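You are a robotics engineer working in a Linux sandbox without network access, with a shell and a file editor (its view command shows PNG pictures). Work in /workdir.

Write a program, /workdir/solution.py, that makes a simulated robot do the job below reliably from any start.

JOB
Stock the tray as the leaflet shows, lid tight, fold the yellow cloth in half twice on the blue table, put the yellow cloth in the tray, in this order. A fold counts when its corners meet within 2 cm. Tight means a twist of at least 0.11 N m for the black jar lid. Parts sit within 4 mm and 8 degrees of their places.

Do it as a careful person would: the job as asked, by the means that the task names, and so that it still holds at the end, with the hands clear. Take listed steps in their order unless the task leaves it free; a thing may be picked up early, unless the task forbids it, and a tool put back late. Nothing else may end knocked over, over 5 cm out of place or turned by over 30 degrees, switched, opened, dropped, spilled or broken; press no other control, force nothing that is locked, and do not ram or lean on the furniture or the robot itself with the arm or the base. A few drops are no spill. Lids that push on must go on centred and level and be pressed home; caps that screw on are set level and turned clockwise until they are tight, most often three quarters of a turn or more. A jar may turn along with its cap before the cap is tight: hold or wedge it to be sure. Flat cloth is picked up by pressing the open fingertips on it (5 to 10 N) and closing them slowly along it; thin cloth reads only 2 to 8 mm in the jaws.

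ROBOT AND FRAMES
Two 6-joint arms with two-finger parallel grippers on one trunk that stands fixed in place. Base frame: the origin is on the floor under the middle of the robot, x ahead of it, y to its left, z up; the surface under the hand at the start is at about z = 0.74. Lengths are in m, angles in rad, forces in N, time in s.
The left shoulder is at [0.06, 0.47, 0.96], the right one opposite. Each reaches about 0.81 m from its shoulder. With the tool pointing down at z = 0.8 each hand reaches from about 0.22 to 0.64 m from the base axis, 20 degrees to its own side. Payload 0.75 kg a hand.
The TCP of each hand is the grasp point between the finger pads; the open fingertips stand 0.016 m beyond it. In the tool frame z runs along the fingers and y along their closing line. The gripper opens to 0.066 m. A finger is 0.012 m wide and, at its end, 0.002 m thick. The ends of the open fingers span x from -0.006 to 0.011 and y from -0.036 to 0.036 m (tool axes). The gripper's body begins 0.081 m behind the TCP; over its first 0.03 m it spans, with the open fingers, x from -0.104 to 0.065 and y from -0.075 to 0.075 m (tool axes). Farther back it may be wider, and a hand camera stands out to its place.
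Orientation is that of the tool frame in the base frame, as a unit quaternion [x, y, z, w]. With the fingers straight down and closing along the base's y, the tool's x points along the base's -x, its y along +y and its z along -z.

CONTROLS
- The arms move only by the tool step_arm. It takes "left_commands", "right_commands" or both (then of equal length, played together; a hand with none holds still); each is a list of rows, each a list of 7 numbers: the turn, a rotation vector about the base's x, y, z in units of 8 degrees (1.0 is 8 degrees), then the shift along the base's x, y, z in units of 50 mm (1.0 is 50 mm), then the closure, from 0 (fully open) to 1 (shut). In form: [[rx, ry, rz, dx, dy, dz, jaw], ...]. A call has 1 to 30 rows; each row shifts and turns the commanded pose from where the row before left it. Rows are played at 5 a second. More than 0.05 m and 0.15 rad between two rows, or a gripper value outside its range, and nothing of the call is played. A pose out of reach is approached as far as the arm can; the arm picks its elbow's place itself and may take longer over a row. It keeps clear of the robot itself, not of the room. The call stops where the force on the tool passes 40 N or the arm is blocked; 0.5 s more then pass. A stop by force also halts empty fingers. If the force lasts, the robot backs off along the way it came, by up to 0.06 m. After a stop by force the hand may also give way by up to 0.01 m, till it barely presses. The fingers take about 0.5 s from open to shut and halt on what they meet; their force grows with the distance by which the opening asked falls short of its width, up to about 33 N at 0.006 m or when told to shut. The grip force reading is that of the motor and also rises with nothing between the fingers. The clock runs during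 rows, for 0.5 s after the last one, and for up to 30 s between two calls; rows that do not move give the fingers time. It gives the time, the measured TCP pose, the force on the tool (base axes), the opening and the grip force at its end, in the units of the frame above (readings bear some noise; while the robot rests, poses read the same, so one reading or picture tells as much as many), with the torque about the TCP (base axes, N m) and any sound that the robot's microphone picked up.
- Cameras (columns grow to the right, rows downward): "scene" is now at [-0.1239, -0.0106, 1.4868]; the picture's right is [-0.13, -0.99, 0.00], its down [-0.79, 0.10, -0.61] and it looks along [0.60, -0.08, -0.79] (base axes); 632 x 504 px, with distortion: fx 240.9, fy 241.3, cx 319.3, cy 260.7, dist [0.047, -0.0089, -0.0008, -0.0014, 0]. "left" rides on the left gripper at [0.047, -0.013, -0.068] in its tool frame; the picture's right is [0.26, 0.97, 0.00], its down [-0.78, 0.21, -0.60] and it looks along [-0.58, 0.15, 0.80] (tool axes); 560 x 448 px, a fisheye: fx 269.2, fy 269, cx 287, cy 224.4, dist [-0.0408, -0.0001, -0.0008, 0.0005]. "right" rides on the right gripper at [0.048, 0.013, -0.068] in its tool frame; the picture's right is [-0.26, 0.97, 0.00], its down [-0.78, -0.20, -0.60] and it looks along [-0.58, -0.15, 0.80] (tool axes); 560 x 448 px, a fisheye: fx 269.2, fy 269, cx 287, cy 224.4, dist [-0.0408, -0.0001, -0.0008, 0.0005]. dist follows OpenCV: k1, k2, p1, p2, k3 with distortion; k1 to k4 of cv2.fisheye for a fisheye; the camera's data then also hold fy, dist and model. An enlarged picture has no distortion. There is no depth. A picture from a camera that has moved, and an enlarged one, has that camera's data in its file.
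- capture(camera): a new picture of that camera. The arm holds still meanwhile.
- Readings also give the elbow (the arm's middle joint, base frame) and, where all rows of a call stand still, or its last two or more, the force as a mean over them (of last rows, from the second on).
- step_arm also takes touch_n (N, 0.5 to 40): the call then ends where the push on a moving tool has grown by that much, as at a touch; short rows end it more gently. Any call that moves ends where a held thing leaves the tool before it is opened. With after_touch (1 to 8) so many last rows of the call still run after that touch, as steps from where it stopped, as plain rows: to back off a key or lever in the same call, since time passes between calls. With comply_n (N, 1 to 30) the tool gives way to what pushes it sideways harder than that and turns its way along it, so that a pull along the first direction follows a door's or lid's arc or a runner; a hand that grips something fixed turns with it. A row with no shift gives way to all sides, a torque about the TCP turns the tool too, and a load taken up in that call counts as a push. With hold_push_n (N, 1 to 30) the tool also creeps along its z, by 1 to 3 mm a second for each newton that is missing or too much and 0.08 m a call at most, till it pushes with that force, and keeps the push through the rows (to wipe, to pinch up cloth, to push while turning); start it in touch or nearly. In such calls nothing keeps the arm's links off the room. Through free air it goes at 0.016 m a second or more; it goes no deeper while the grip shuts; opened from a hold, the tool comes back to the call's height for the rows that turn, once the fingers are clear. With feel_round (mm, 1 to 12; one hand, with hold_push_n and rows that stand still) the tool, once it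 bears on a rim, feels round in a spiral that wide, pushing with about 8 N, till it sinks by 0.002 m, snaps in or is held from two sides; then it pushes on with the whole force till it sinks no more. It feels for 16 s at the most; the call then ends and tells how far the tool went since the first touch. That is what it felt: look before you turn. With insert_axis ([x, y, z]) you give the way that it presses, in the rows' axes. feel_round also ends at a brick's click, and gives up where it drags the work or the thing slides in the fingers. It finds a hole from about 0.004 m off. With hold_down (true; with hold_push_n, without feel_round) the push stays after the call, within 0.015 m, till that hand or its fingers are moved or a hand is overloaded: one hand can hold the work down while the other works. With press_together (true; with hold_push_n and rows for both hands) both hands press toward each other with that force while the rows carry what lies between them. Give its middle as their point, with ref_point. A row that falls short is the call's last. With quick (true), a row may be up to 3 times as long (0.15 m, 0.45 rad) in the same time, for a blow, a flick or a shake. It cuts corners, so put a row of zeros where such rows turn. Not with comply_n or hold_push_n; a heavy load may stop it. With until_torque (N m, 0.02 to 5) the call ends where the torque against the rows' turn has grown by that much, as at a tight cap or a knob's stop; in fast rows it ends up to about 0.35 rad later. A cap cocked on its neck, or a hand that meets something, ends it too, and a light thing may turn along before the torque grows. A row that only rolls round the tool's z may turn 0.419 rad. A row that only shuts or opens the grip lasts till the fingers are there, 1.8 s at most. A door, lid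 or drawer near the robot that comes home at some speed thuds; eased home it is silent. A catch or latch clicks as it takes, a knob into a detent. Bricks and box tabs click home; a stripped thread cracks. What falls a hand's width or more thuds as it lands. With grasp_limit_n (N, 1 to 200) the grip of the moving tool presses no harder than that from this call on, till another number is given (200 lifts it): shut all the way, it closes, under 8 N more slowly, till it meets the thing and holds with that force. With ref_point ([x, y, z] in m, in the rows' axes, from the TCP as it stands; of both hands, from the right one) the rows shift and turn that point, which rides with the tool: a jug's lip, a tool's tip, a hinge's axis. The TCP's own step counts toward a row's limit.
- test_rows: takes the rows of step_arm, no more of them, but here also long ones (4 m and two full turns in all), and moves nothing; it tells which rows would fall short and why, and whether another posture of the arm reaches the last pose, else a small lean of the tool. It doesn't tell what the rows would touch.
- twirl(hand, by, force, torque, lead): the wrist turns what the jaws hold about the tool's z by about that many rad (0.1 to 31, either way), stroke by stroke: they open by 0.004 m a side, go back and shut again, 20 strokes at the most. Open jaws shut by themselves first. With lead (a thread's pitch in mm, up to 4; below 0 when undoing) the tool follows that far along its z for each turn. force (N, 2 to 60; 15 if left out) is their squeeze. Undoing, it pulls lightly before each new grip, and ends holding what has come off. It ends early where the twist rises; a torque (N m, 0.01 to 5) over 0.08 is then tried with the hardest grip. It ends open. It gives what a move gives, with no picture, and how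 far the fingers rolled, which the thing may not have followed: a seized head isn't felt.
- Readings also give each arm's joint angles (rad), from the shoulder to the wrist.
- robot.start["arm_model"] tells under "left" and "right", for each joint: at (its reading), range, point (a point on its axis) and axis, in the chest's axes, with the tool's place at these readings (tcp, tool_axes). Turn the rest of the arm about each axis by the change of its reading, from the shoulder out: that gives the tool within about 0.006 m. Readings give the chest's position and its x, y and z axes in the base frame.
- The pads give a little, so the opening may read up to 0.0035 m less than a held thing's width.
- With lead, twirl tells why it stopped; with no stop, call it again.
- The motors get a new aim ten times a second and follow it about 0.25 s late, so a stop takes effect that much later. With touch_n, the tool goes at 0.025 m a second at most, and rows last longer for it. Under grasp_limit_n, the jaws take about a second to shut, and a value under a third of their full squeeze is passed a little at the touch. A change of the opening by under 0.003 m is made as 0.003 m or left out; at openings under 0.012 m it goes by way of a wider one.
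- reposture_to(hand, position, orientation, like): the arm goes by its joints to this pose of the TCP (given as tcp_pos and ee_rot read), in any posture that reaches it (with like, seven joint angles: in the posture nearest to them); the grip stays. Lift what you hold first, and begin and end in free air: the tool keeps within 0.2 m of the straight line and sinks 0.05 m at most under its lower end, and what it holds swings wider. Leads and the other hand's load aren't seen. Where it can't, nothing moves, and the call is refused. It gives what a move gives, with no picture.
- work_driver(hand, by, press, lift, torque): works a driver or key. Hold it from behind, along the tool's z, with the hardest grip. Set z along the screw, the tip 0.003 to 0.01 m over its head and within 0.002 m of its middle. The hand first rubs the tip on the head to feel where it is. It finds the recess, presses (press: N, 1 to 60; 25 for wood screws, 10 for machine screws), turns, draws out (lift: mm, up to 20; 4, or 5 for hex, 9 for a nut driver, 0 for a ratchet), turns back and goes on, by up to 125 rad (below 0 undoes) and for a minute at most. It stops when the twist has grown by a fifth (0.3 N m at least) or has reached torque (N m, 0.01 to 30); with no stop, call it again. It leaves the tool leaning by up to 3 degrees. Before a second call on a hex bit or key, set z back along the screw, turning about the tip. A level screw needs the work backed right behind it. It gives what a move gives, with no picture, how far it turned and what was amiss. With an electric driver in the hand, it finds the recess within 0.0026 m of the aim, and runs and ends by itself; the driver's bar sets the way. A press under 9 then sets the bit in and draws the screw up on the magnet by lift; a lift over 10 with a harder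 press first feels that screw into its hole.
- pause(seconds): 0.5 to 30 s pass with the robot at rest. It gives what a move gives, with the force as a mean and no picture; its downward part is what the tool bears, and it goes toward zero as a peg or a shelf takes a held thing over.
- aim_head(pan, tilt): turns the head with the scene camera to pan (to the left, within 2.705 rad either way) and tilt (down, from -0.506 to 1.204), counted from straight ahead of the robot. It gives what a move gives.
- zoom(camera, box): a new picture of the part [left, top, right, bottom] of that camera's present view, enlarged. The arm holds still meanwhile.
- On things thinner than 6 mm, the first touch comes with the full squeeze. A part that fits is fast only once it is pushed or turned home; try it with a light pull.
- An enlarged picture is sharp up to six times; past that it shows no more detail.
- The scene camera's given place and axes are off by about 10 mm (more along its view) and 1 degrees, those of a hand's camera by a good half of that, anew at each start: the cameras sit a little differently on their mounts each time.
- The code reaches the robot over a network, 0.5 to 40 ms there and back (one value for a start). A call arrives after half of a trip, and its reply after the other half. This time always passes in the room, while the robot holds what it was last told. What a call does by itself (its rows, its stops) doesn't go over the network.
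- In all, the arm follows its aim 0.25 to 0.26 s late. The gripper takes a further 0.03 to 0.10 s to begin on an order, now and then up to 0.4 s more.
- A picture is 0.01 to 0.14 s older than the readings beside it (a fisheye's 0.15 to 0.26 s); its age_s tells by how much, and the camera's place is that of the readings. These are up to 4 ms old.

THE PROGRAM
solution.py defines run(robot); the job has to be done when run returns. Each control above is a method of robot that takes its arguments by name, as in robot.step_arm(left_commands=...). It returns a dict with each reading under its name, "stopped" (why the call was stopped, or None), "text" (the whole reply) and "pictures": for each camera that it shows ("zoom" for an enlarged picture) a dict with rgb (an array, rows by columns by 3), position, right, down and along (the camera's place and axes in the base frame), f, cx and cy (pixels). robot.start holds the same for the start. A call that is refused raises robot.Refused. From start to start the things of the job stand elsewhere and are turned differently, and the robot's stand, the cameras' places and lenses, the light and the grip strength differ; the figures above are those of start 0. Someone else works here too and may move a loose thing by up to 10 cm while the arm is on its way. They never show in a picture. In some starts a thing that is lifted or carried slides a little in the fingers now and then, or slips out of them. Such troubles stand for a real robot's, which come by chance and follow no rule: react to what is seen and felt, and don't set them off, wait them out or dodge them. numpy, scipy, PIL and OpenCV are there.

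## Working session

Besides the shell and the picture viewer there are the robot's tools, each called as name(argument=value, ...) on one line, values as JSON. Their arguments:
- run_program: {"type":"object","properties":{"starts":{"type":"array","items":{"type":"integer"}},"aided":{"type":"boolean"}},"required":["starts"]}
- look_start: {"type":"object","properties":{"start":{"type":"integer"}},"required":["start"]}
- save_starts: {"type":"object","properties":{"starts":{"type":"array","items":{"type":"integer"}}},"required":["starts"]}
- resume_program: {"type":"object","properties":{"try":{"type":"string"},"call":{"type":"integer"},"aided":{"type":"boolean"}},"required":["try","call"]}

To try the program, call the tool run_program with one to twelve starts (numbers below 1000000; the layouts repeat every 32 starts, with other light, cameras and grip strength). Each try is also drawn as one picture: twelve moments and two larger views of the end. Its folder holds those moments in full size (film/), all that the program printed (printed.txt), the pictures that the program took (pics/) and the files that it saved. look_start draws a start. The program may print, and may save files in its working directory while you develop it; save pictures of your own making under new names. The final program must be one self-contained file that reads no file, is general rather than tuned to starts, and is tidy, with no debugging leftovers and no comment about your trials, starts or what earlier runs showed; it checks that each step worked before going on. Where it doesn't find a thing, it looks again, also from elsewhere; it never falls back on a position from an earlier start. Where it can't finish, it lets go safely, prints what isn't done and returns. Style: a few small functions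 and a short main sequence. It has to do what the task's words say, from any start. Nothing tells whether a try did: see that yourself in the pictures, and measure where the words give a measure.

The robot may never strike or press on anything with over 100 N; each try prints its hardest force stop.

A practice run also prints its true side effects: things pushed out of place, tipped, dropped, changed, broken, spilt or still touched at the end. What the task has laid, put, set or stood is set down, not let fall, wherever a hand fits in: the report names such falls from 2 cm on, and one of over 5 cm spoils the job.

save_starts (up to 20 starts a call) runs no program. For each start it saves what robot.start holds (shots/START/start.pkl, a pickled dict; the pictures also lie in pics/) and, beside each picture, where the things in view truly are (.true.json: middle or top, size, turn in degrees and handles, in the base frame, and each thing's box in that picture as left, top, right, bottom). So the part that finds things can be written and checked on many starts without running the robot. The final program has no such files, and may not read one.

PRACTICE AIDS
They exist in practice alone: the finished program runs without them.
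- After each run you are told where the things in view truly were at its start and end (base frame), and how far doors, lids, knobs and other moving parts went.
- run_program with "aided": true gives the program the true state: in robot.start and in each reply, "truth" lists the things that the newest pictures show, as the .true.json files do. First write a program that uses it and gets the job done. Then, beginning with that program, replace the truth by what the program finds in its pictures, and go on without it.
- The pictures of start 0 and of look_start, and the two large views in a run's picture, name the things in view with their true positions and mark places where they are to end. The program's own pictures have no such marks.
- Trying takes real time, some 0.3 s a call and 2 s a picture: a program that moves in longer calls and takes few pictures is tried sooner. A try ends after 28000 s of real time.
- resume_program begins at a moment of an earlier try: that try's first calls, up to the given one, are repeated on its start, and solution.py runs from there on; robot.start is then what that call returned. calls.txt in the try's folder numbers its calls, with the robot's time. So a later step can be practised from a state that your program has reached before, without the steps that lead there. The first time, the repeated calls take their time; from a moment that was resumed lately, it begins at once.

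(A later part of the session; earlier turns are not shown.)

```bash
cd /workdir && cat src/85_handling.py && cat exp/cloth2.py && cat dev/harness.py
```

```text
# ---------------------------------------------------------------- handling the cloth

TIPS = np.array([0.002, 0, 0.016])  # the fingertips in tool axes
BITES = {1: 0.032, 2: 0.04, 4: 0.054}  # by layers: how far onto the cloth the inner finger is set


def fingertips(arm):
    return apply(arm.pose, TIPS)


def level(point, height=0.0):
    return np.r_[point[:2], TABLE + height]


def holding(*arms):
    return all(arm.closure == 1 and arm.width > 0.0005 for arm in arms)


def heading_of(arm, turn=0.0):
    """The hand's heading after turning it by some degrees, as far as its wrist can roll all over the table."""
    ahead = bearing(arm.pose[:3, 3] - arm.shoulder)
    heading = ahead + wrapped(bearing(np.cross(arm.pose[:3, 1], UP)) - ahead) + turn
    return np.clip(heading, -130 - 35 * arm.sign, 130 - 35 * arm.sign)


def reaching(arm, point, heading):
    """Tool pose with the fingertips at the point, tilted outward as far as the reach needs."""
    axis = unit(np.cross(point - arm.shoulder, UP))
    poses = [frame(point, np.radians(tilt) * axis) @ tool((0, 0, 0), heading) @ frame(-TIPS) for tilt in range(0, 75, 3)]
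    return next((pose for pose in poses if arm.stretch(pose) < REACH - 0.018), poses[-1])


def guide(paths, headings, speed=0.2):
    """Take the fingertips of one or both hands through these points, and check that they still hold the cloth."""
    together({arm: [reaching(arm, point, headings[arm]) for point in points] for arm, points in paths.items()}, speed)
    if not holding(*paths) or any(length(fingertips(arm) - points[-1]) > 0.025 for arm, points in paths.items()):
        raise Trouble("the cloth could not be carried")


def pinch_pose(bench, arm, spot, layers=1, turn=0.0):
    """Cost and tool pose of the best way to close the fingers over the rim, the outer one on the table."""
    span, things, best = BITES[layers] + 0.008, bench.obstacles(), (np.inf, None)
    rise = THICK * (layers - 1)
    centre = frame(level(spot.at + (0.008 - span / 2) * spot.out, rise / 2), rise / span * np.cross(UP, spot.out))
    for lean in (0, 10, 20, -10, -20, 28, 36):
        for heading in bearing(spot.out) + np.array([90, -90]) if abs(lean) / 12 < best[0] else ():
            pose = centre @ tool((0, 0, 0), heading, lean) @ frame(-TIPS)
            roll = abs(wrapped(heading - bearing(spot.at - arm.shoulder)) + turn) / 90
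            best = min(best, (effort(arm, pose, span, things) + abs(lean) / 12 + roll ** 2, pose), key=lambda b: b[0])
    return best


def pinch(bench, arm, spot, layers=1, turn=0.0):
    """Pinch the cloth up at a spot, where the hand's camera finds that; gives whether the fingers hold it."""
    pose = pinch_pose(bench, arm, spot, layers, turn)[1]
    if pose is None:
        return False
    arm.closure = 1 - (BITES[layers] + 0.008) / OPEN
    bench.travel(arm, arm.within_reach(raised(pose, 0.09)))
    shift, miss = Outline(bench, arm.look(), spot.at, 0.1, THICK * layers).shift_of(spot)
    trace("spot", arm.side, spot.at, np.round(shift * 1000), round(miss * 1000, 1))  #DEV
    pose = shifted(pose, shift)
    arm.move(raised(pose, 0.03))
    arm.lower(raised(pose, 0.005))
    arm.press(7)
    inward = -spot.out * arm.width / 2
    closures, arm.closure = np.linspace(arm.closure, 1, 8)[1:], 1.0
    arm.press(7, [arm.nudge(inward / 7)[:6] + [float(closure)] for closure in closures] + arm.rest(3))
    arm.move(shifted(pose, inward + 0.02 * UP), speed=0.1)
    arm.look()  #DEV
    trace("pinch", arm.side, spot.at, round(bearing(spot.out)), np.round(pose[:3, 2], 2), "width", arm.width, "tips", fingertips(arm), "truth", cloth_truth(arm))  #DEV
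    return holding(arm)


def release(*arms):
    for arm in arms:
        arm.closure = 1 - 0.04 / OPEN
    together({arm: [arm.pose] * 4 + [arm.within_reach(raised(arm.pose, up)) for up in (0.04, 0.1)] for arm in arms}, 0.12)


def put_down(bench):
    """Whatever the hands still hold of the cloth, lay it on the free table."""
    for arm in bench.arms[::-1]:
        if holding(arm) and not (arm is bench.right and holding(bench.left)):
            way = [level(fingertips(arm), 0.4), bench.spot(0.12, 0.15, 0.4), bench.spot(0.25, 0.22 + 0.1 * arm.sign, 0.04)]
            together({arm: [reaching(arm, point, heading_of(arm)) for point in way]})
        release(arm)
        bench.park(arm)


def aside(bench):
    """How much farther from the tray than needed the cloth is worked, to be in the middle between the arms."""
    return max(-0.155 - bench.spot(0, 0)[1], 0)


def lay_out(bench, places, headings, drop):
    """Let the cloth hang by this drop, and draw its lower part over the table's near edge onto the table."""
    guide({arm: [level(fingertips(arm), 0.16)] for arm in places}, {arm: heading_of(arm) for arm in places})
    way = [(0.1, drop + 0.05), (-0.03, drop + 0.03), (-0.03, drop - 0.05), (0.1, drop - 0.09), (drop - 0.025, 0.11)]
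    for part, speed in ((way[:2], 0.2), (way[2:], 0.12)):
        guide({arm: [bench.spot(x, y, z) for x, z in part] for arm, y in places.items()}, headings, speed)
        snap(bench, "lay")  #DEV


def stretch_out(bench, margin, drop):
    """Lay the cloth out with both hands, as far apart as they took it."""
    chord = (fingertips(bench.left) - fingertips(bench.right)) * [1, 1, 0]
    headings = {arm: heading_of(arm, wrapped(bearing(bench.desk[:3, 1]) - bearing(chord))) for arm in bench.arms}
    margin = max(margin, aside(bench) + 0.045)
    trace("apart", length(chord), headings.values())  #DEV
    lay_out(bench, {bench.left: margin + min(length(chord), 0.34), bench.right: margin}, headings, drop)


def set_down(bench):
    """Draw the cloth out to its end, lower it as far as there is room for the hands, and open the right one."""
    things, paths = bench.obstacles(), {}
    for arm in bench.arms:
        poses = [reaching(arm, level(fingertips(arm) + (0.12 - z) * 0.7 * bench.desk[:3, 0], z), heading_of(arm))
                 for z in np.arange(0.02, 0.1, 0.01)]
        paths[arm] = [next((pose for pose in poses if clearance(pose, 0.04, things) > 0.008), arm.pose)]
    together(paths, 0.12)
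    release(bench.right)


# ---------------------------------------------------------------- spreading the cloth

def pinch_best(bench, arm, costs):
    """Pinch the cloth at the best of these (cost, spot) pairs, else at the next best; gives where."""
    costs = [(cost + pinch_pose(bench, arm, spot)[0] / 4, spot) for cost, spot in sorted(costs, key=lambda c: c[0])[:14]]
    for cost, spot in sorted(costs, key=lambda c: c[0])[:3]:
        trace("try", arm.side, round(cost, 1))  #DEV
        if cost < np.inf and pinch(bench, arm, spot):
            return spot
    return None


def shake_out(bench, outline, anchor):
    """Lift the cloth by a tip with the left hand, let it hang, and draw it out on the table, keeping hold.

    What lies farthest from where it was held before (the anchor) is likely to be a corner."""
    arm, way = bench.left, unit(bench.spot(0.3, 0.4) - bench.spot(0, 0))
    tips = list(outline.tips())
    fars = [0.2 if anchor is None else length(tip.at - anchor) for tip in tips]
    spot = pinch_best(bench, arm, [(tip.doubt - 3 * (far > max(0.21, max(fars) - 0.02)) + 5 * (far < 0.12), spot)
                                   for tip, far in zip(tips, fars) for spot in outline.spots(tip)])
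    if spot is None:
        raise Trouble("the cloth could not be picked up")
    start, turn = bench.spot(0.03, aside(bench) + 0.02), wrapped(2 * (bearing(way) - bearing(spot.out))) / 2
    guide({arm: [level((spot.at + outline.centre) / 2, 0.25)]}, {arm: heading_of(arm)})
    path = [(0.12, 0.48), (0, 0.48), (0.03, 0.44), (0.13, 0.39), (0.31, 0.23), (0.48, 0.04), (0.5, 0.02)]
    guide({arm: [level(start + far * way, z) for far, z in path]}, {arm: heading_of(arm, turn)}, 0.17)


def partners(outline, anchor):
    """Costs and spots for the right hand, when the left one holds a corner at the anchor."""
    costs = []
    for tip in outline.tips():
        far = length(anchor - tip.at)
        if far > 0.35 and outline.share < 0.7:  # held by opposite corners, the other two would hang one on the other
            costs += [(min(tip.doubt, 3) + 2, spot) for spot in outline.beside(tip, 0.09)]
        if 0.2 < far < 0.35:
            skew = np.degrees(np.arccos(min((tip.sides @ unit(anchor - tip.at)).max(), 1)))
            costs += [(1.5 * tip.doubt + abs(far - 0.3) / 0.05 + skew / 30, spot) for spot in outline.spots(tip)]
    trace("partners", [(round(c, 1), round(length(s.at - anchor), 2)) for c, s in costs[::2]])  #DEV
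    return [(cost, spot) for cost, spot in costs if cost < 7]


def spread(bench):
    """Open the cloth out until one of its edges lies free towards the robot; gives the spots at its two ends."""
    left, right, lays = *bench.arms, 0
    for _ in range(14):
        bench.park(*[arm for arm in bench.arms if not holding(arm)])
        outline, anchor = see_cloth(bench), level(fingertips(left)) if holding(left) else None
        snap(bench, "spread", outline)  #DEV
        end = outline.end(-bench.desk[:3, 0], 0.06)
        spots = [outline.spot(apply(end.pose, (0, arm.sign * (INSET - end.width / 2), 0)), end.pose[:3, 0]) for arm in bench.arms]
        trace("step", lays, round(outline.share, 2), "end", round(end.width, 3), round(end.flaw, 3), round(bearing(end.pose[:3, 0])))  #DEV
        if (outline.share > 0.6 and abs(end.width - SIDE) < 0.02 and end.flaw < 0.02
                and all(pinch_pose(bench, arm, spot)[0] < np.inf for arm, spot in zip(bench.arms, spots))):
            if holding(left):
                release(left)
            return spots
        if anchor is not None and lays < 3 and (spot := pinch_best(bench, right, partners(outline, anchor))):
            corner = any(length(tip.at - spot.at) < 0.025 and tip.doubt < 1.5 for tip in outline.tips())
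            stretch_out(bench, *((0.05, 0.29) if corner else (0.1, 0.25)))
            set_down(bench)
            lays += 1
        else:
            if anchor is not None:
                release(left)
                bench.park()
                outline = see_cloth(bench)
            shake_out(bench, outline, anchor)
            lays = 0
    raise Trouble("the cloth could not be spread out")


# ---------------------------------------------------------------- folding the cloth

def fold_back(bench, arms, layers):
    """Bring the held end onto the free one and let go there, if that lies flat and square; gives whether it did."""
    end = see_cloth(bench, layers).end(-bench.desk[:3, 0])
    held = apply(inv(end.pose), [fingertips(arm) for arm in arms])
    trace("trailing", layers, round(end.width, 3), round(end.flaw, 3), round(bearing(end.pose[:3, 0])), held.round(3).tolist())  #DEV
    if abs(end.width - SIDE / layers) > 0.02 or end.flaw > 0.022 or -held[:, 0].mean() < 0.18:
        return False
    paths, headings = {}, {}
    for arm, y in zip(arms, held[:, 1] - held[:, 1].mean() + (layers - 1) * -VARIANT["off"]):
        start, goal = fingertips(arm), apply(end.pose, (-BITES[layers], y, 0))
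        paths[arm] = [level(start + part * (goal - start), z) for part, z in ((0.35, 0.115), (0.78, 0.065), (1, 0.004 + 0.005 * layers))]
        headings[arm] = heading_of(arm, wrapped(2 * (bearing(end.pose[:3, 0]) - bearing(arm.pose[:3, 1]))) / 2)
    guide(paths, headings, 0.1)
    snap(bench, "held")  #DEV
    release(*arms)
    return True


def first_fold(bench):
    for _ in range(4):
        spots = spread(bench)
        if all(pinch(bench, arm, spot) for arm, spot in zip(bench.arms, spots)):
            stretch_out(bench, 0.045, SIDE - BITES[1])
            if fold_back(bench, bench.arms, 1):
                return
            set_down(bench)
    raise Trouble("the cloth could not be folded")


def second_fold(bench):
    arm = bench.right
    bench.park()
    outline = see_cloth(bench, 2)
    snap(bench, "fold1", outline)  #DEV
    end = outline.end(-bench.desk[:3, 1])
    turn = wrapped(bearing(-bench.desk[:3, 0]) - bearing(end.pose[:3, 0]))
    trace("end", round(end.width, 3), round(end.flaw, 3), round(bearing(end.pose[:3, 0])), round(outline.share, 3))  #DEV
    if not pinch(bench, arm, outline.spot(apply(end.pose, (0, -VARIANT["off"], 0)), end.pose[:3, 0]), 2, turn):
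        raise Trouble("no hold")
    lay_out(bench, {arm: 0.11 + aside(bench)}, {arm: heading_of(arm, turn)}, SIDE - BITES[2])
    if not fold_back(bench, [arm], 2):
        raise Trouble("second fold rejected")


def stow(bench):
    arm = bench.right
    bench.park()
    outline = see_cloth(bench, 4)
    snap(bench, "fold2", outline)  #DEV
    end = outline.end(bench.desk[:3, 0])
    trace("end", round(end.width, 3), round(end.flaw, 3), round(bearing(end.pose[:3, 0])), round(outline.share, 3))  #DEV
    if not pinch(bench, arm, outline.spot(end.pose[:3, 3], end.pose[:3, 0]), 4):
        raise Trouble("no hold")
    heading = {arm: heading_of(arm, wrapped(bearing(bench.tray.pose[:3, 0]) - bearing(end.pose[:3, 0])))}
    well, start = bench.tray.pose @ frame((*Tray.WELL, Tray.FLOOR)), fingertips(arm) - 0.04 * end.pose[:3, 0]
    guide({arm: [level(start, 0.1), level(start, 0.19), apply(well, (-0.075, 0, 0.18))]}, heading, 0.12)
    snap(bench, "hang")  #DEV
    guide({arm: [apply(well, (x, 0, z)) for x, z in ((-0.075, 0.13), (-0.01, 0.075), (0.035, 0.015))]}, heading, 0.08)
    release(arm)

VARIANT={}
def run(robot):
    robot=Rec(robot); b=Bench(robot)
    b.park(); b.find_tray(); b.calibrate(); b.map_table(); clear_table(b); b.park()
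    checkpoint(b,'clear')
    k=int(round(robot.start['left_tcp_pos'][0]*1e4)); VARIANT['off']=[0,0.018][k%2]; trace('variant',VARIANT)
    for attempt in range(2):
        try:
            first_fold(b); checkpoint(b,'fold1'); second_fold(b); checkpoint(b,'fold2'); stow(b); b.park(); snap(b,'end'); return
        except Trouble as e:
            print(e); trace('trouble',e); put_down(b)
            if robot.last['time']>400: return
import pickle, time, os, sys, traceback
np.set_printoptions(precision=4, suppress=True, linewidth=200)
REC = None
def trace(*a):
    if REC: REC.log(*a)
    elif os.environ.get('TRACE'): print(*a)
def keep(name, thing):
    if REC: pickle.dump(thing, open(f'{REC.n:04d}_{name}.pkl', 'wb'))
def draw(name, image):
    if REC: cv2.imwrite(f'{REC.n:04d}_{name}.png', np.uint8(np.clip(image, 0, 255))[..., ::-1])
def truth(name):
    return REC.truth.get(name)
class Rec:
    def __init__(s, robot):
        global REC
        REC = s; s.truth = {}
        s._r = robot; s.Refused = robot.Refused; s.start = robot.start; s.n = 0; s.t0 = time.time()
        s.f = open('log.pkl', 'wb'); s.txt = open('log.txt', 'w'); s._dump('start', {}, robot.start); s.last = robot.start
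    def _dump(s, name, kw, r):
        q = {k: v for k, v in r.items() if k != 'pictures'}
        q['pictures'] = {k: {a: b for a, b in v.items() if a != 'rgb'} for k, v in r.get('pictures', {}).items()}
        for k, v in r.get('pictures', {}).items(): cv2.imwrite(f'p{s.n:04d}_{k}.png', np.asarray(v['rgb'])[..., ::-1], [cv2.IMWRITE_PNG_COMPRESSION, 1])
        for t in r.get('truth', None) or []: s.truth[t['name']] = t
        pickle.dump((s.n, name, kw, q), s.f); s.f.flush()
    def log(s, *a):
        print(f'[{s.n} t={s.last.get("time", 0):.0f}]', *a, file=s.txt, flush=True)
    def __getattr__(s, name):
        fn = getattr(s._r, name)
        def call(**kw):
            r = fn(**kw); s.n += 1; s._dump(name, kw, r)
            if 'time' in r: s.last = r
            return r
        return call

def checkpoint(b, name):
    import copy
    robot = b.robot; b.robot = None
    for a in b.arms: a.robot = None; a.reply = {k: v for k, v in a.reply.items() if k != 'pictures'}
    head = b.head; b.head = dict(head, rgb=np.zeros(np.shape(head['rgb']), np.uint8))
    import zlib
    plain = lambda o: dict(o.__dict__)
    state = dict(plain(b), arms=None, left=plain(b.left), right=plain(b.right), tray=b.tray.pose, parts=[p.pose for p in b.parts], loose=[p.name for p in b.loose], truth=REC.truth)
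    open(f'{REC.n:04d}_{name}.state', 'wb').write(zlib.compress(pickle.dumps(state)))
    b.robot = robot; b.head = head
    for a in b.arms: a.robot = robot
def restore(robot, blob):
    import zlib, base64
    state = pickle.loads(zlib.decompress(base64.b64decode(blob) if isinstance(blob, str) else blob))
    b = Bench.__new__(Bench); b.__dict__.update(state); b.robot = robot
    if REC: REC.truth = {**state['truth'], **REC.truth}
    for side in ('left', 'right'):
        a = Arm.__new__(Arm); a.__dict__.update(state[side]); a.robot = robot; setattr(b, side, a)
    b.arms = (b.left, b.right); b.tray = Tray(state['tray']); b.parts = make_parts()
    for p, pose in zip(b.parts, state['parts']): p.pose = pose
    b.loose = [p for p in b.parts if p.name in state['loose']]
    return b
def report(*names):
    for n in names or ('white tester jar','black jar lid','tester spray','orange roll-on','massage stick','wooden tray'):
        t=truth(n)
        if t: trace('truth',{k:v for k,v in t.items() if k not in('box','size','foot_top_z')})
def cloth_truth(arm=None):
    t=truth('yellow cloth')
    if not t: return None
    return np.array(t['own_corners']).round(3).tolist(), t['lies_open']
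def gaps():
    c=np.array(truth('yellow cloth')['own_corners']); return [round(1000*length(c[i]-c[j])) for i,j in ((0,1),(1,2),(2,3),(3,0),(0,2),(1,3))]
def snap(b,name,outline=None):
    if not REC: return
    if outline and name=='spread': v=outline.view
    elif name=='end': v=b.look(apply(b.tray.pose,(-0.03,0,0)),0.13)
    elif name in('fold1','fold2'): v=b.look(outline.centre,0.16 if name=='fold1' else 0.11)
    else: v=b.look(b.spot(0.18,0.1 if name!='hang' else -0.1,0.08 if name in('hang','lay') else 0),0.3 if name=='lay' else 0.22)
    t=truth('yellow cloth')
    trace('snap',name,cloth_truth(),gaps(),[(a.side,fingertips(a).round(3),a.width) for a in b.arms if holding(a)])
    img=np.uint8(v.rgb).copy(); px=lambda p:tuple(int(round(u)) for u in v.project(p))
    if outline and name=='spread':
        for p in outline.points[::4]: cv2.circle(img,px(p),0,(255,0,255),-1)
        for tip in outline.tips():
            cv2.circle(img,px(tip.at),4,(255,0,0) if tip.doubt<1.5 else (0,0,0),1); cv2.putText(img,f'{tip.doubt:.1f}',px(tip.at-unit(tip.sides.sum(0))*0.015),0,0.5,(255,255,255),1,cv2.LINE_AA)
    for k,c in enumerate(t['own_corners'] if t else []):
        cv2.circle(img,px(c),2,(0,255,0),-1); cv2.putText(img,f'{k}',px(np.add(c,(-0.015,0.0,0))),0,0.55,(0,255,0),1,cv2.LINE_AA)
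    cv2.putText(img,f'{REC.n} {name} {t["lies_open"]} {[g for g in gaps() if g<100] if name not in ("spread","lay") else ""}',(3,20),0,0.7,(255,255,255),2,cv2.LINE_AA)
    draw('snap',img)
def clear_table(b):
    b.survey(b.parts[0]); b.heap=b.heap
    for part in sorted([p for p in b.parts if p.pose is not None],key=lambda p:-p.height*(p.pose[2,2]>0.5)):
        things=b.obstacles(part)
        c,arm,hand=min(((effort(a,h,opening(part),things)+abs(l)/15,a,h) for a in b.arms for l,h in holds(part,part.pose)[::2]),key=lambda c:c[0])
        if c==np.inf: continue
        other=b.left if arm is b.right else b.right; b.park(other)
        arm.closure=1-opening(part,0.025)/OPEN
        b.travel(arm,arm.within_reach(raised(hand,0.07))); arm.move(raised(hand,0.02),hand); arm.grip(0,3)
        arm.move(arm.within_reach(raised(hand,0.12)),tool((b.desk[0,3]-0.045,0.15*arm.sign,0.87),bearing(-hand[:3,0])),speed=0.24); arm.grip(OPEN,2)
        part.pose=None
    b.loose=[]; b.heap=np.zeros((0,3))
def resumed(robot):
    t,call,closure,blob=min(STATES,key=lambda s:abs(s[0]-robot.start['time']))
    robot=Rec(robot); robot.n=call; b=restore(robot,blob)
    for a in b.arms: a.reply=robot.start; a.closure=closure.get(a.side,a.closure)
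    return b
```

```bash
cd /workdir && cat src/10_geometry.py src/20_view.py src/30_arm.py
```

```text
from collections import namedtuple

import cv2
import numpy as np
from scipy.spatial import ConvexHull, cKDTree
from scipy.spatial.transform import Rotation

TABLE = 0.74  # height of the table top; the arms are calibrated against it
UP = np.array([0.0, 0.0, 1.0])


class Trouble(Exception):
    """A step could not be done."""


# ---------------------------------------------------------------- geometry

def unit(v):
    v = np.asarray(v, float)
    return v / (np.linalg.norm(v, axis=-1, keepdims=True) + 1e-12)


def length(v):
    return np.linalg.norm(v, axis=-1)


def frame(at=(0, 0, 0), turn=(0, 0, 0)):
    """4 x 4 pose from a place and a rotation vector."""
    pose = np.eye(4)
    pose[:3, :3] = cv2.Rodrigues(np.array(turn, float))[0]
    pose[:3, 3] = at
    return pose


def turn_of(pose):
    return Rotation.from_matrix(pose[:3, :3]).as_rotvec()


def apply(pose, points):
    return np.asarray(points, float) @ pose[:3, :3].T + pose[:3, 3]


def inv(pose):
    return np.linalg.inv(pose)


def shifted(pose, by):
    return frame(by) @ pose


def raised(pose, by):
    return shifted(pose, by * UP)


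def nudged(pose, x):
    """The pose shifted by x[:3] and turned about its own origin by x[3:], in base axes."""
    return frame(pose[:3, 3] + x[:3], x[3:]) @ frame(-pose[:3, 3]) @ pose


def gap(start, end):
    """The nudge that takes start to end."""
    return np.r_[end[:3, 3] - start[:3, 3], turn_of(end @ inv(start))]


def tool(at, heading=0.0, lean=0.0):
    """Tool pose whose fingers point down, leaning by `lean` towards `heading` (degrees)."""
    return frame(at, np.radians(heading) * UP) @ frame(turn=(0, np.radians(180 - lean), 0))


def bearing(v):
    return np.degrees(np.arctan2(v[1], v[0]))


def towards(degrees):
    return np.array([np.cos(np.radians(degrees)), np.sin(np.radians(degrees)), 0.0])


def wrapped(degrees):
    return (degrees + 180) % 360 - 180


def solve(residual, x, spread, rounds=3, tolerance=np.inf):
    """Robust Gauss-Newton with a zero-mean prior; gives the solution and its information."""
    x, spread = np.array(x, float), np.asarray(spread, float)
    for _ in range(rounds):
        r = residual(x)
        slope = np.stack([(residual(x + d) - r) / 1e-4 for d in np.diag(spread * 1e-4)], 1)
        weighted = slope.T / (1 + (r / tolerance) ** 2)
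        information = weighted @ slope + np.eye(len(x))
        x -= spread * np.linalg.solve(information, weighted @ r + x / spread)
    return x, information / np.outer(spread, spread)


# ---------------------------------------------------------------- pictures

COLOURS = {"table": (90, 130, 165), "white": (190, 203, 198), "balm": (220, 240, 125), "green": (67, 135, 93),
           "lime": (95, 215, 102), "brown": (56, 53, 55), "label": (38, 87, 170), "orange": (190, 114, 67),
           "wood": (92, 61, 48), "black": (51, 55, 58), "cloth": (205, 180, 75)}


def stated_pose(picture):
    pose = frame(picture["position"])
    axes = np.array([picture["right"], picture["down"], picture["along"]]).T
    pose[:3, :3] = Rotation.from_matrix(axes).as_matrix()
    return pose


class View:
    """A picture together with the corrected pose of its camera."""

    def __init__(self, picture, correction, hand=None, width=0.0):
        self.picture, self.hand, self.width = picture, hand, width
        self.rgb = np.asarray(picture["rgb"], np.float32)
        self.smooth = blur(self.rgb, 0.9)
        self.pose = correction @ stated_pose(picture)
        self.eye, self.maps = self.pose[:3, 3], {}

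    def likeness(self, name):
        """How much each pixel looks like a colour, from 0 to 1, in the light that the blue table shows."""
        if name not in self.maps:
            blue = self.rgb[self.rgb[..., 2] > 1.3 * self.rgb[..., 0] + 10]
            light = np.median(blue, 0) / COLOURS["table"] if len(blue) > 2000 else 1
            have, want = self.smooth / light + 15, np.add(COLOURS[name], 15)
            tint = length(have / have.sum(-1, keepdims=True) - want / want.sum())
            shade = np.log(have.sum(-1) / want.sum())
            self.maps[name] = np.float32(np.exp(-(tint / 0.08) ** 2 - (shade / 0.8) ** 2))
        return self.maps[name]

    def project(self, points):
        p = self.picture
        x, y, z = np.moveaxis((np.asarray(points, float) - self.eye) @ self.pose[:3, :3], -1, 0)
        k = p.get("dist")
        if p.get("model") == "fisheye":
            r = np.hypot(x, y) + 1e-12
            angle = np.arctan2(r, z)
            scale = angle * np.polyval([k[3], k[2], k[1], k[0], 1], angle ** 2) / r
            a, b = x * scale, y * scale
        else:
            a, b = x / np.maximum(z, 1e-3), y / np.maximum(z, 1e-3)
            if k is not None:
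                r2 = np.minimum(a * a + b * b, 3.0)
                scale = np.polyval([k[4], k[1], k[0], 1], r2)
                a, b = (a * scale + 2 * k[2] * a * b + k[3] * (r2 + 2 * a * a),
                        b * scale + 2 * k[3] * a * b + k[2] * (r2 + 2 * b * b))
        return np.stack([p["cx"] + p["f"] * a, p["cy"] + p.get("fy", p["f"]) * b], -1)

    def contains(self, pixels):
        size = np.array(self.rgb.shape[1::-1])
        inside = np.all((pixels > 2) & (pixels < size - 3), axis=-1)
        if self.picture.get("model") == "fisheye":
            inside &= length(pixels - size / 2) < 0.49 * size[0]
        return inside

    def hidden(self, points):
        """Which of these points lie behind the fingers of the hand that goes with this view."""
        if self.hand is None:
            return np.zeros(np.shape(points)[:-1], bool)
        points, eye = apply(inv(self.hand), points), apply(inv(self.hand), self.eye)
        ray = unit(points - eye)[..., None, :]
        near = np.maximum(-ray @ eye - 0.075, 0.03)
        steps = np.minimum(near + np.arange(0, 0.11, 0.004), length(points - eye)[..., None])
        return hand_distance(eye + ray * steps[..., None], self.width).min(-1) < 0.0015


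def sample(image, pixels):
    """Bilinear values of an image at an array of pixel positions."""
    count = pixels[..., 0].size
    flat = np.zeros((-count % 1024 + count, 2), np.float32)
    flat[:count] = pixels.reshape(-1, 2)
    values = cv2.remap(image, flat.reshape(-1, 1024, 2), None, cv2.INTER_LINEAR, borderMode=cv2.BORDER_REPLICATE)
    return values.reshape(len(flat), -1)[:count].reshape(pixels.shape[:-1] + image.shape[2:])


def blur(image, sigma):
    return cv2.GaussianBlur(np.asarray(image, np.float32), (0, 0), sigma)


def largest(mask):
    """The largest patch of a mask, without specks and threads."""
    count, labels, stats, _ = cv2.connectedComponentsWithStats(cv2.morphologyEx(np.uint8(mask), cv2.MORPH_OPEN, np.ones((3, 3))))
    return np.uint8(labels == 1 + stats[1:, cv2.CC_STAT_AREA].argmax() if count > 1 else labels)


def plane_grid(low, high, step, z):
    xs, ys = (np.arange(a, b, step) for a, b in zip(low, high))
    return np.stack(np.meshgrid(xs, ys, [z], indexing="ij"), -1)[:, :, 0]


def edge_pixels(view, edges, pose):
    """Picture positions and inward normals of a shape's edge points."""
    points, along, inward = edges[:3]
    at, ahead, inside = (view.project(apply(pose, points + 1e-4 * d)) for d in (0, along, inward))
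    normal = unit((ahead - at)[:, ::-1] * [1, -1])
    return at, normal * np.sign(((inside - at) * normal).sum(1))[:, None]


def find_edges(view, shape, pose, reach):
    """For each edge point of the shape, the best matching picture edge within `reach` pixels."""
    edges = shape.edges(apply(inv(pose), view.eye), reach)
    at, normal = edge_pixels(view, edges, pose)
    steps = np.arange(-reach - 1, reach + 1.01, 0.5)
    strength = shape.contrast(sample(view.smooth, at[:, None] + steps[:, None] * normal[:, None]), edges, reach)
    steps = steps[1:-1]
    best = (strength * np.exp(-0.3 * (steps / reach) ** 2)).argmax(1)
    inner = np.clip(best, 1, len(steps) - 2)
    before, peak, after = (strength[np.arange(len(at)), inner + d] for d in (-1, 0, 1))
    offset = steps[inner] + 0.5 * np.clip((after - before) / np.maximum(2 * (2 * peak - before - after), 1e-3), -1, 1)
    seen = view.contains(at) & ~view.hidden(apply(pose, edges[0]))
    found = seen & (best == inner) & (peak > 4)
    targets = at + (offset - edges[3])[:, None] * normal
    return edges[0][found], targets[found], normal[found], seen.sum()


def fit_shape(views, shape, place, spread, x=None, reaches=(8, 5, 3, 2)):
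    """Fit x so that the shape at the poses place(x), one for each view, lies on the pictures' edges.

    Gives x and, for each view, the share of the shape's visible edges that match.
    """
    x = np.zeros(len(spread)) if x is None else x
    for reach in reaches:
        matches = [find_edges(view, shape, pose, reach) for view, pose in zip(views, place(x))]

        def misses(x):
            return [((view.project(apply(pose, points)) - targets) * normals).sum(1)
                    for view, pose, (points, targets, normals, _) in zip(views, place(x), matches)]

        noise = max(1.0, reach / 2)
        x = solve(lambda x: np.concatenate(misses(x)) / noise, x, spread, 3, 0.5)[0]
    return x, np.array([(np.abs(miss) < 1.2).sum() / max(match[3], 30) for miss, match in zip(misses(x), matches)])


# ---------------------------------------------------------------- arms

OPEN = 0.066
WRIST, REACH = (0, 0, -0.2), 0.594  # the wrist in tool axes, and how far from the shoulder it may go
PINCH = np.array([0.002, 0, 0.01])  # where in tool axes the fingers take hold
BODY = np.array([(-0.12, 0, -0.081), (0.068, 0, -0.058), (0, 0.078, -0.08), (0, -0.078, -0.08)])  # its corners
JOINTS = [0, 1, 3, 4, 5, 6]
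SLACK = np.array([1.5, 13, 5, 2, 2.5, 1.5]) * 1e-3  # how far friction lets each joint trail its aim (rad)
# spread of an arm's errors: joint zeros, place and turn of its base, place and turn of its camera
ARM_SPREAD = np.r_[0.03, 0.02, 0.02, 0.08, 0.04, 0.05, [0.004] * 3, [0.01] * 3, [0.006] * 3, [0.008] * 3]


def hand_distance(points, width):
    """Rough distance of points (tool axes) from a gripper that is open by `width`."""
    x, y, z = np.moveaxis(points, -1, 0)
    y, back = np.abs(y), 0.016 - z
    out = y - width / 2

    def box(x0, x1, half, z0, z1):
        return np.max([x0 - x, x - x1, y - half, z0 - z, z - z1], 0)

    fingers = np.max([-back, back - 0.1, -out, 0.9 * (out - np.minimum(0.003 + 0.48 * back, 0.04)),
                      -x - 0.006 - 0.2 * back, 0.9 * (x - np.minimum(0.007 + 0.45 * back, 0.035))], 0)
    return np.min([fingers, box(-0.035, 0.04, 0.078, -0.25, -0.08), box(0.035, 0.068, 0.028, -0.1, -0.058),
                   box(-0.12, 0, 0.026, -0.15, -0.081)], 0)


class Arm:
    """One arm: its calibrated kinematics and its moves. All poses are true poses, not readings."""

    def __init__(self, robot, side):
        self.robot, self.side = robot, side
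        model = robot.start["arm_model"][side]
        chest = np.array(robot.start["chest position"])
        self.zero = np.array(model["at"])[JOINTS]
        self.pivots = np.array(model["point"])[JOINTS] + chest
        self.axes = unit(np.array(model["axis"])[JOINTS])
        self.home = frame(model["tcp"] + chest, Rotation.from_matrix(np.array(model["tool_axes"]).T).as_rotvec())
        self.shoulder = self.pivots[1]
        self.sign = np.sign(self.shoulder[1])
        self.limits = np.array(model["range"])[JOINTS] + [0.04, -0.04]
        self.limits[2, 0] = 0.6  # never quite stretched out
        self.error = np.zeros(len(ARM_SPREAD))
        self.camera = inv(self.read_pose(robot.start)) @ stated_pose(robot.start["pictures"][side])
        self.reply, self.closure, self.drive = robot.start, 0.0, np.zeros(6)

    def read_pose(self, reply):
        return frame(reply[self.side + "_tcp_pos"], Rotation.from_quat(reply[self.side + "_ee_rot"]).as_rotvec())

    def chain(self, q):
        """Nominal tool pose and Jacobian at the joint angles q."""
        pose, pivots, axes = np.eye(4), [], []
        for pivot, axis, angle in zip(self.pivots, self.axes, q - self.zero):
            pivots.append(apply(pose, pivot))
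            axes.append(pose[:3, :3] @ axis)
            link = frame(turn=axis * angle)
            link[:3, 3] = pivot - link[:3, :3] @ pivot
            pose = pose @ link
        pose = pose @ self.home
        return pose, np.vstack([np.cross(axes, pose[:3, 3] - np.array(pivots)).T, np.transpose(axes)])

    def base(self, error):
        return frame(self.shoulder + error[6:9], error[9:12]) @ frame(-self.shoulder)

    def correction(self, q, error):
        """What turns a pose read at the joint angles q into the true one."""
        return self.base(error) @ self.chain(q + error[:6])[0] @ inv(self.chain(q)[0])

    def camera_correction(self, q, error):
        read = self.chain(q)[0]
        mount = nudged(self.camera, error[12:]) @ inv(self.camera)
        return self.correction(q, error) @ read @ mount @ inv(read)

    @property
    def q(self):
        return np.array(self.reply[self.side + "_joint angles"])[JOINTS]

    @property
    def pose(self):
        return self.correction(self.q, self.error) @ self.read_pose(self.reply)

    @property
    def width(self):
        return self.reply[self.side + "_grip_width"]

    @property
    def force(self):
        return np.array(self.reply[self.side + "_ft_force"])

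    def pose_at(self, q):
        return self.base(self.error) @ self.chain(q + self.error[:6])[0]

    def joints_for(self, pose, q=None):
        """Joint readings at which the tool has this pose, searched from q, and whether it gets there."""
        pose = inv(self.base(self.error)) @ pose
        if q is None:
            wrist, sense = apply(pose, WRIST) - self.shoulder, self.axes[0, 2]
            elbow = 0.2 + 2 * np.arccos(min(length(wrist) / 0.606, 0.99))
            shoulder = 1.47 - elbow / 2 - np.arcsin(wrist[2] / length(wrist))
            q = np.array([np.radians(bearing(wrist)) * sense, shoulder, elbow, 0, 0, 0])
            q[3:] = Rotation.from_rotvec(turn_of(inv(self.chain(q)[0]) @ pose)).as_euler("ZYZ") * [sense, 1, sense]
        else:
            q = q + self.error[:6]
        for _ in range(20):
            now, jacobian = self.chain(q)
            miss = gap(now, pose)
            if length(miss) < 1e-5:
                break
            step = np.linalg.solve(jacobian.T @ jacobian + 1e-5 * np.eye(6), jacobian.T @ miss)
            q = q + step * min(1, 0.4 / np.abs(step).max())
        return q - self.error[:6], length(miss) < 1e-3

    def stretch(self, pose):
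        return length(apply(pose, WRIST) - self.shoulder)

    def strain(self, pose):
        """How awkward this pose is for the arm: 0 at ease, infinite out of reach."""
        if not 0.22 < self.stretch(pose) < REACH:
            return np.inf
        q, found = self.joints_for(pose)
        if not found or q[4] < 0.25 or np.any(q < self.limits[:, 0]) or np.any(q > self.limits[:, 1]):
            return np.inf
        return max(self.stretch(pose) - 0.55, 0) * 25 + max(0.6 - q[4], 0) * 3 + (q[3] / 2) ** 2 + (q[5] / 2.5) ** 2

    def within_reach(self, pose):
        out = apply(pose, WRIST) - self.shoulder
        level = length(out[:2])
        return shifted(pose, -np.r_[out[:2], 0] / level * max(level - np.sqrt((REACH - 0.002) ** 2 - out[2] ** 2), 0))

    def swing(self, start, end):
        """Poses on the way from start to end when the joints turn evenly."""
        a, b = self.joints_for(start, self.q)[0], self.joints_for(end)[0]
        way = gap(start, end)
        count = int(max(length(way[:3]) / 0.04, np.abs(b - a).max() / 0.13, length(way[3:]) / 0.13)) + 1
        return [self.pose_at(a + (b - a) * k / count) for k in range(count + 1)]

    def call(self, control, **arguments):
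        self.reply = getattr(self.robot, control)(**arguments)
        return self.reply

    def aim(self, q):
        """The commanded pose that holds the joints at q against sag and friction."""
        sag = np.array([0, -0.012 - 0.016 * np.sin(q[1] + 0.2), -0.01, 0, 0.002, 0])
        return self.chain(q + sag + SLACK * self.drive)[0]

    def rows(self, poses, counts):
        """Rows that take the tool through these poses, with so many rows for each."""
        true, q, rows = self.pose, self.joints_for(self.pose, self.q)[0], []
        aim = self.aim(q)
        for pose, count in zip(poses, counts):
            for k in range(1, count + 1):
                before, q = q, self.joints_for(nudged(true, gap(true, pose) * k / count), q)[0]
                self.drive = np.where(np.abs(q - before) > 0.001, np.sign(q - before), self.drive)
                step, aim = gap(aim, self.aim(q)), self.aim(q)
                parts = int(max(length(step[:3]) / 0.049, length(step[3:]) / 0.145)) + 1
                rows += [np.r_[step[3:] / np.radians(8), step[:3] / 0.05] / parts] * parts
            true = pose
        return [[*map(float, row), self.closure] for row in rows]

    def counts(self, poses, speed):
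        """How many rows each leg through the poses takes at this speed."""
        ways = [gap(start, end) for start, end in zip([self.pose, *poses], poses)]
        return [int(max(length(way[:3]) * 5, length(way[3:]) * 1.6) / speed) + 1 for way in ways]

    def play(self, rows, **options):
        for i in range(0, len(rows), 30):
            if self.call("step_arm", **{self.side + "_commands": rows[i:i + 30]}, **options)["stopped"]:
                break
        return self.reply["stopped"]

    def rest(self, count=1):
        return [[0.0] * 6 + [self.closure]] * count

    def move(self, *poses, speed=0.2, **options):
        """Go through the poses in straight lines; gives why the move was stopped, if it was."""
        stopped = self.play(self.rows(poses, self.counts(poses, speed)), **options)
        trace("move", self.side, np.round(poses[-1][:3, 3], 4), np.round(gap(poses[-1], self.pose) * ([1e3] * 3 + [57] * 3), 1), self.force, self.width, stopped or "")  #DEV
        return stopped

    def lower(self, pose):
        """Go down to the pose in shrinking steps that correct sideways; gives whether nothing halted the hand."""
        stalls = 0
        while (height := self.pose[2, 3] - pose[2, 3]) > 0.0012 and stalls < 3:
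            down = min(height, max(height / 2, 0.004), 0.015)
            stopped = self.move(raised(pose, height - down), speed=0.08)
            stalls = 3 if stopped else (stalls + 1) * (self.pose[2, 3] - pose[2, 3] > height - 0.3 * down)
        return height < 0.004

    def way(self, direction):
        """A true direction in the axes of the rows."""
        q = self.joints_for(shifted(self.pose, 0.005 * direction), self.q)[0]
        return unit(gap(self.chain(self.joints_for(self.pose, self.q)[0])[0], self.chain(q)[0])[:3])

    def nudge(self, shift):
        """One plain row for a small true shift."""
        return [0.0, 0.0, 0.0, *map(float, self.way(unit(shift)) * length(shift) / 0.05), self.closure]

    def press(self, force, rows=None, **options):
        """Bear down with this force, at rest or through the rows."""
        stopped = self.play(rows or self.rest(5), hold_push_n=force, insert_axis=self.way(-UP).tolist(), **options)
        trace("press", self.side, np.round(self.pose[:3, 3], 4), self.force, self.reply[self.side + "_ft_torque"], self.width, (stopped or "")[:70])  #DEV
        self.drive[1] = 1
        return stopped

    def ease(self):
        """Take the push away again, without lifting."""
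        for _ in range(4):
            if self.force[2] > 5:
                self.play([self.nudge(UP * min(self.force[2] - 2, 15) / 1000)])

    def grip(self, width, wait=4, **options):
        self.closure = float(np.clip(1 - width / OPEN, 0, 1))
        self.play(self.rest(wait), **options)
        return self.width

    def look(self, box=None):
        self.play(self.rest())
        q = self.q
        if box is None:
            picture = self.robot.capture(camera=self.side)["pictures"][self.side]
        else:
            picture = self.robot.zoom(camera=self.side, box=box)["pictures"]["zoom"]
        view = View(picture, self.camera_correction(q, self.error), self.pose, self.width)
        view.q = q
        return view


def together(paths, speed=0.2):
    """Take both hands through their poses at once; `paths` gives equally many for each arm."""
    counts = np.max([arm.counts(poses, speed) for arm, poses in paths.items()], 0)
    rows = {arm: arm.rows(poses, counts) for arm, poses in paths.items()}
    most = max(map(len, rows.values()))
    for i in range(0, most, 30):
        reply = next(iter(paths)).robot.step_arm(**{
            arm.side + "_commands": (rows[arm] + arm.rest(most))[i:min(i + 30, most)] for arm in paths})
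        for arm in paths:
            arm.reply = reply
        if reply["stopped"]:
            break
    for arm, poses in paths.items(): trace("move2", arm.side, np.round(poses[-1][:3, 3], 4), np.round(gap(poses[-1], arm.pose) * ([1e3] * 3 + [57] * 3), 1), arm.force, arm.width, reply["stopped"] or "")  #DEV
    return reply["stopped"]
```

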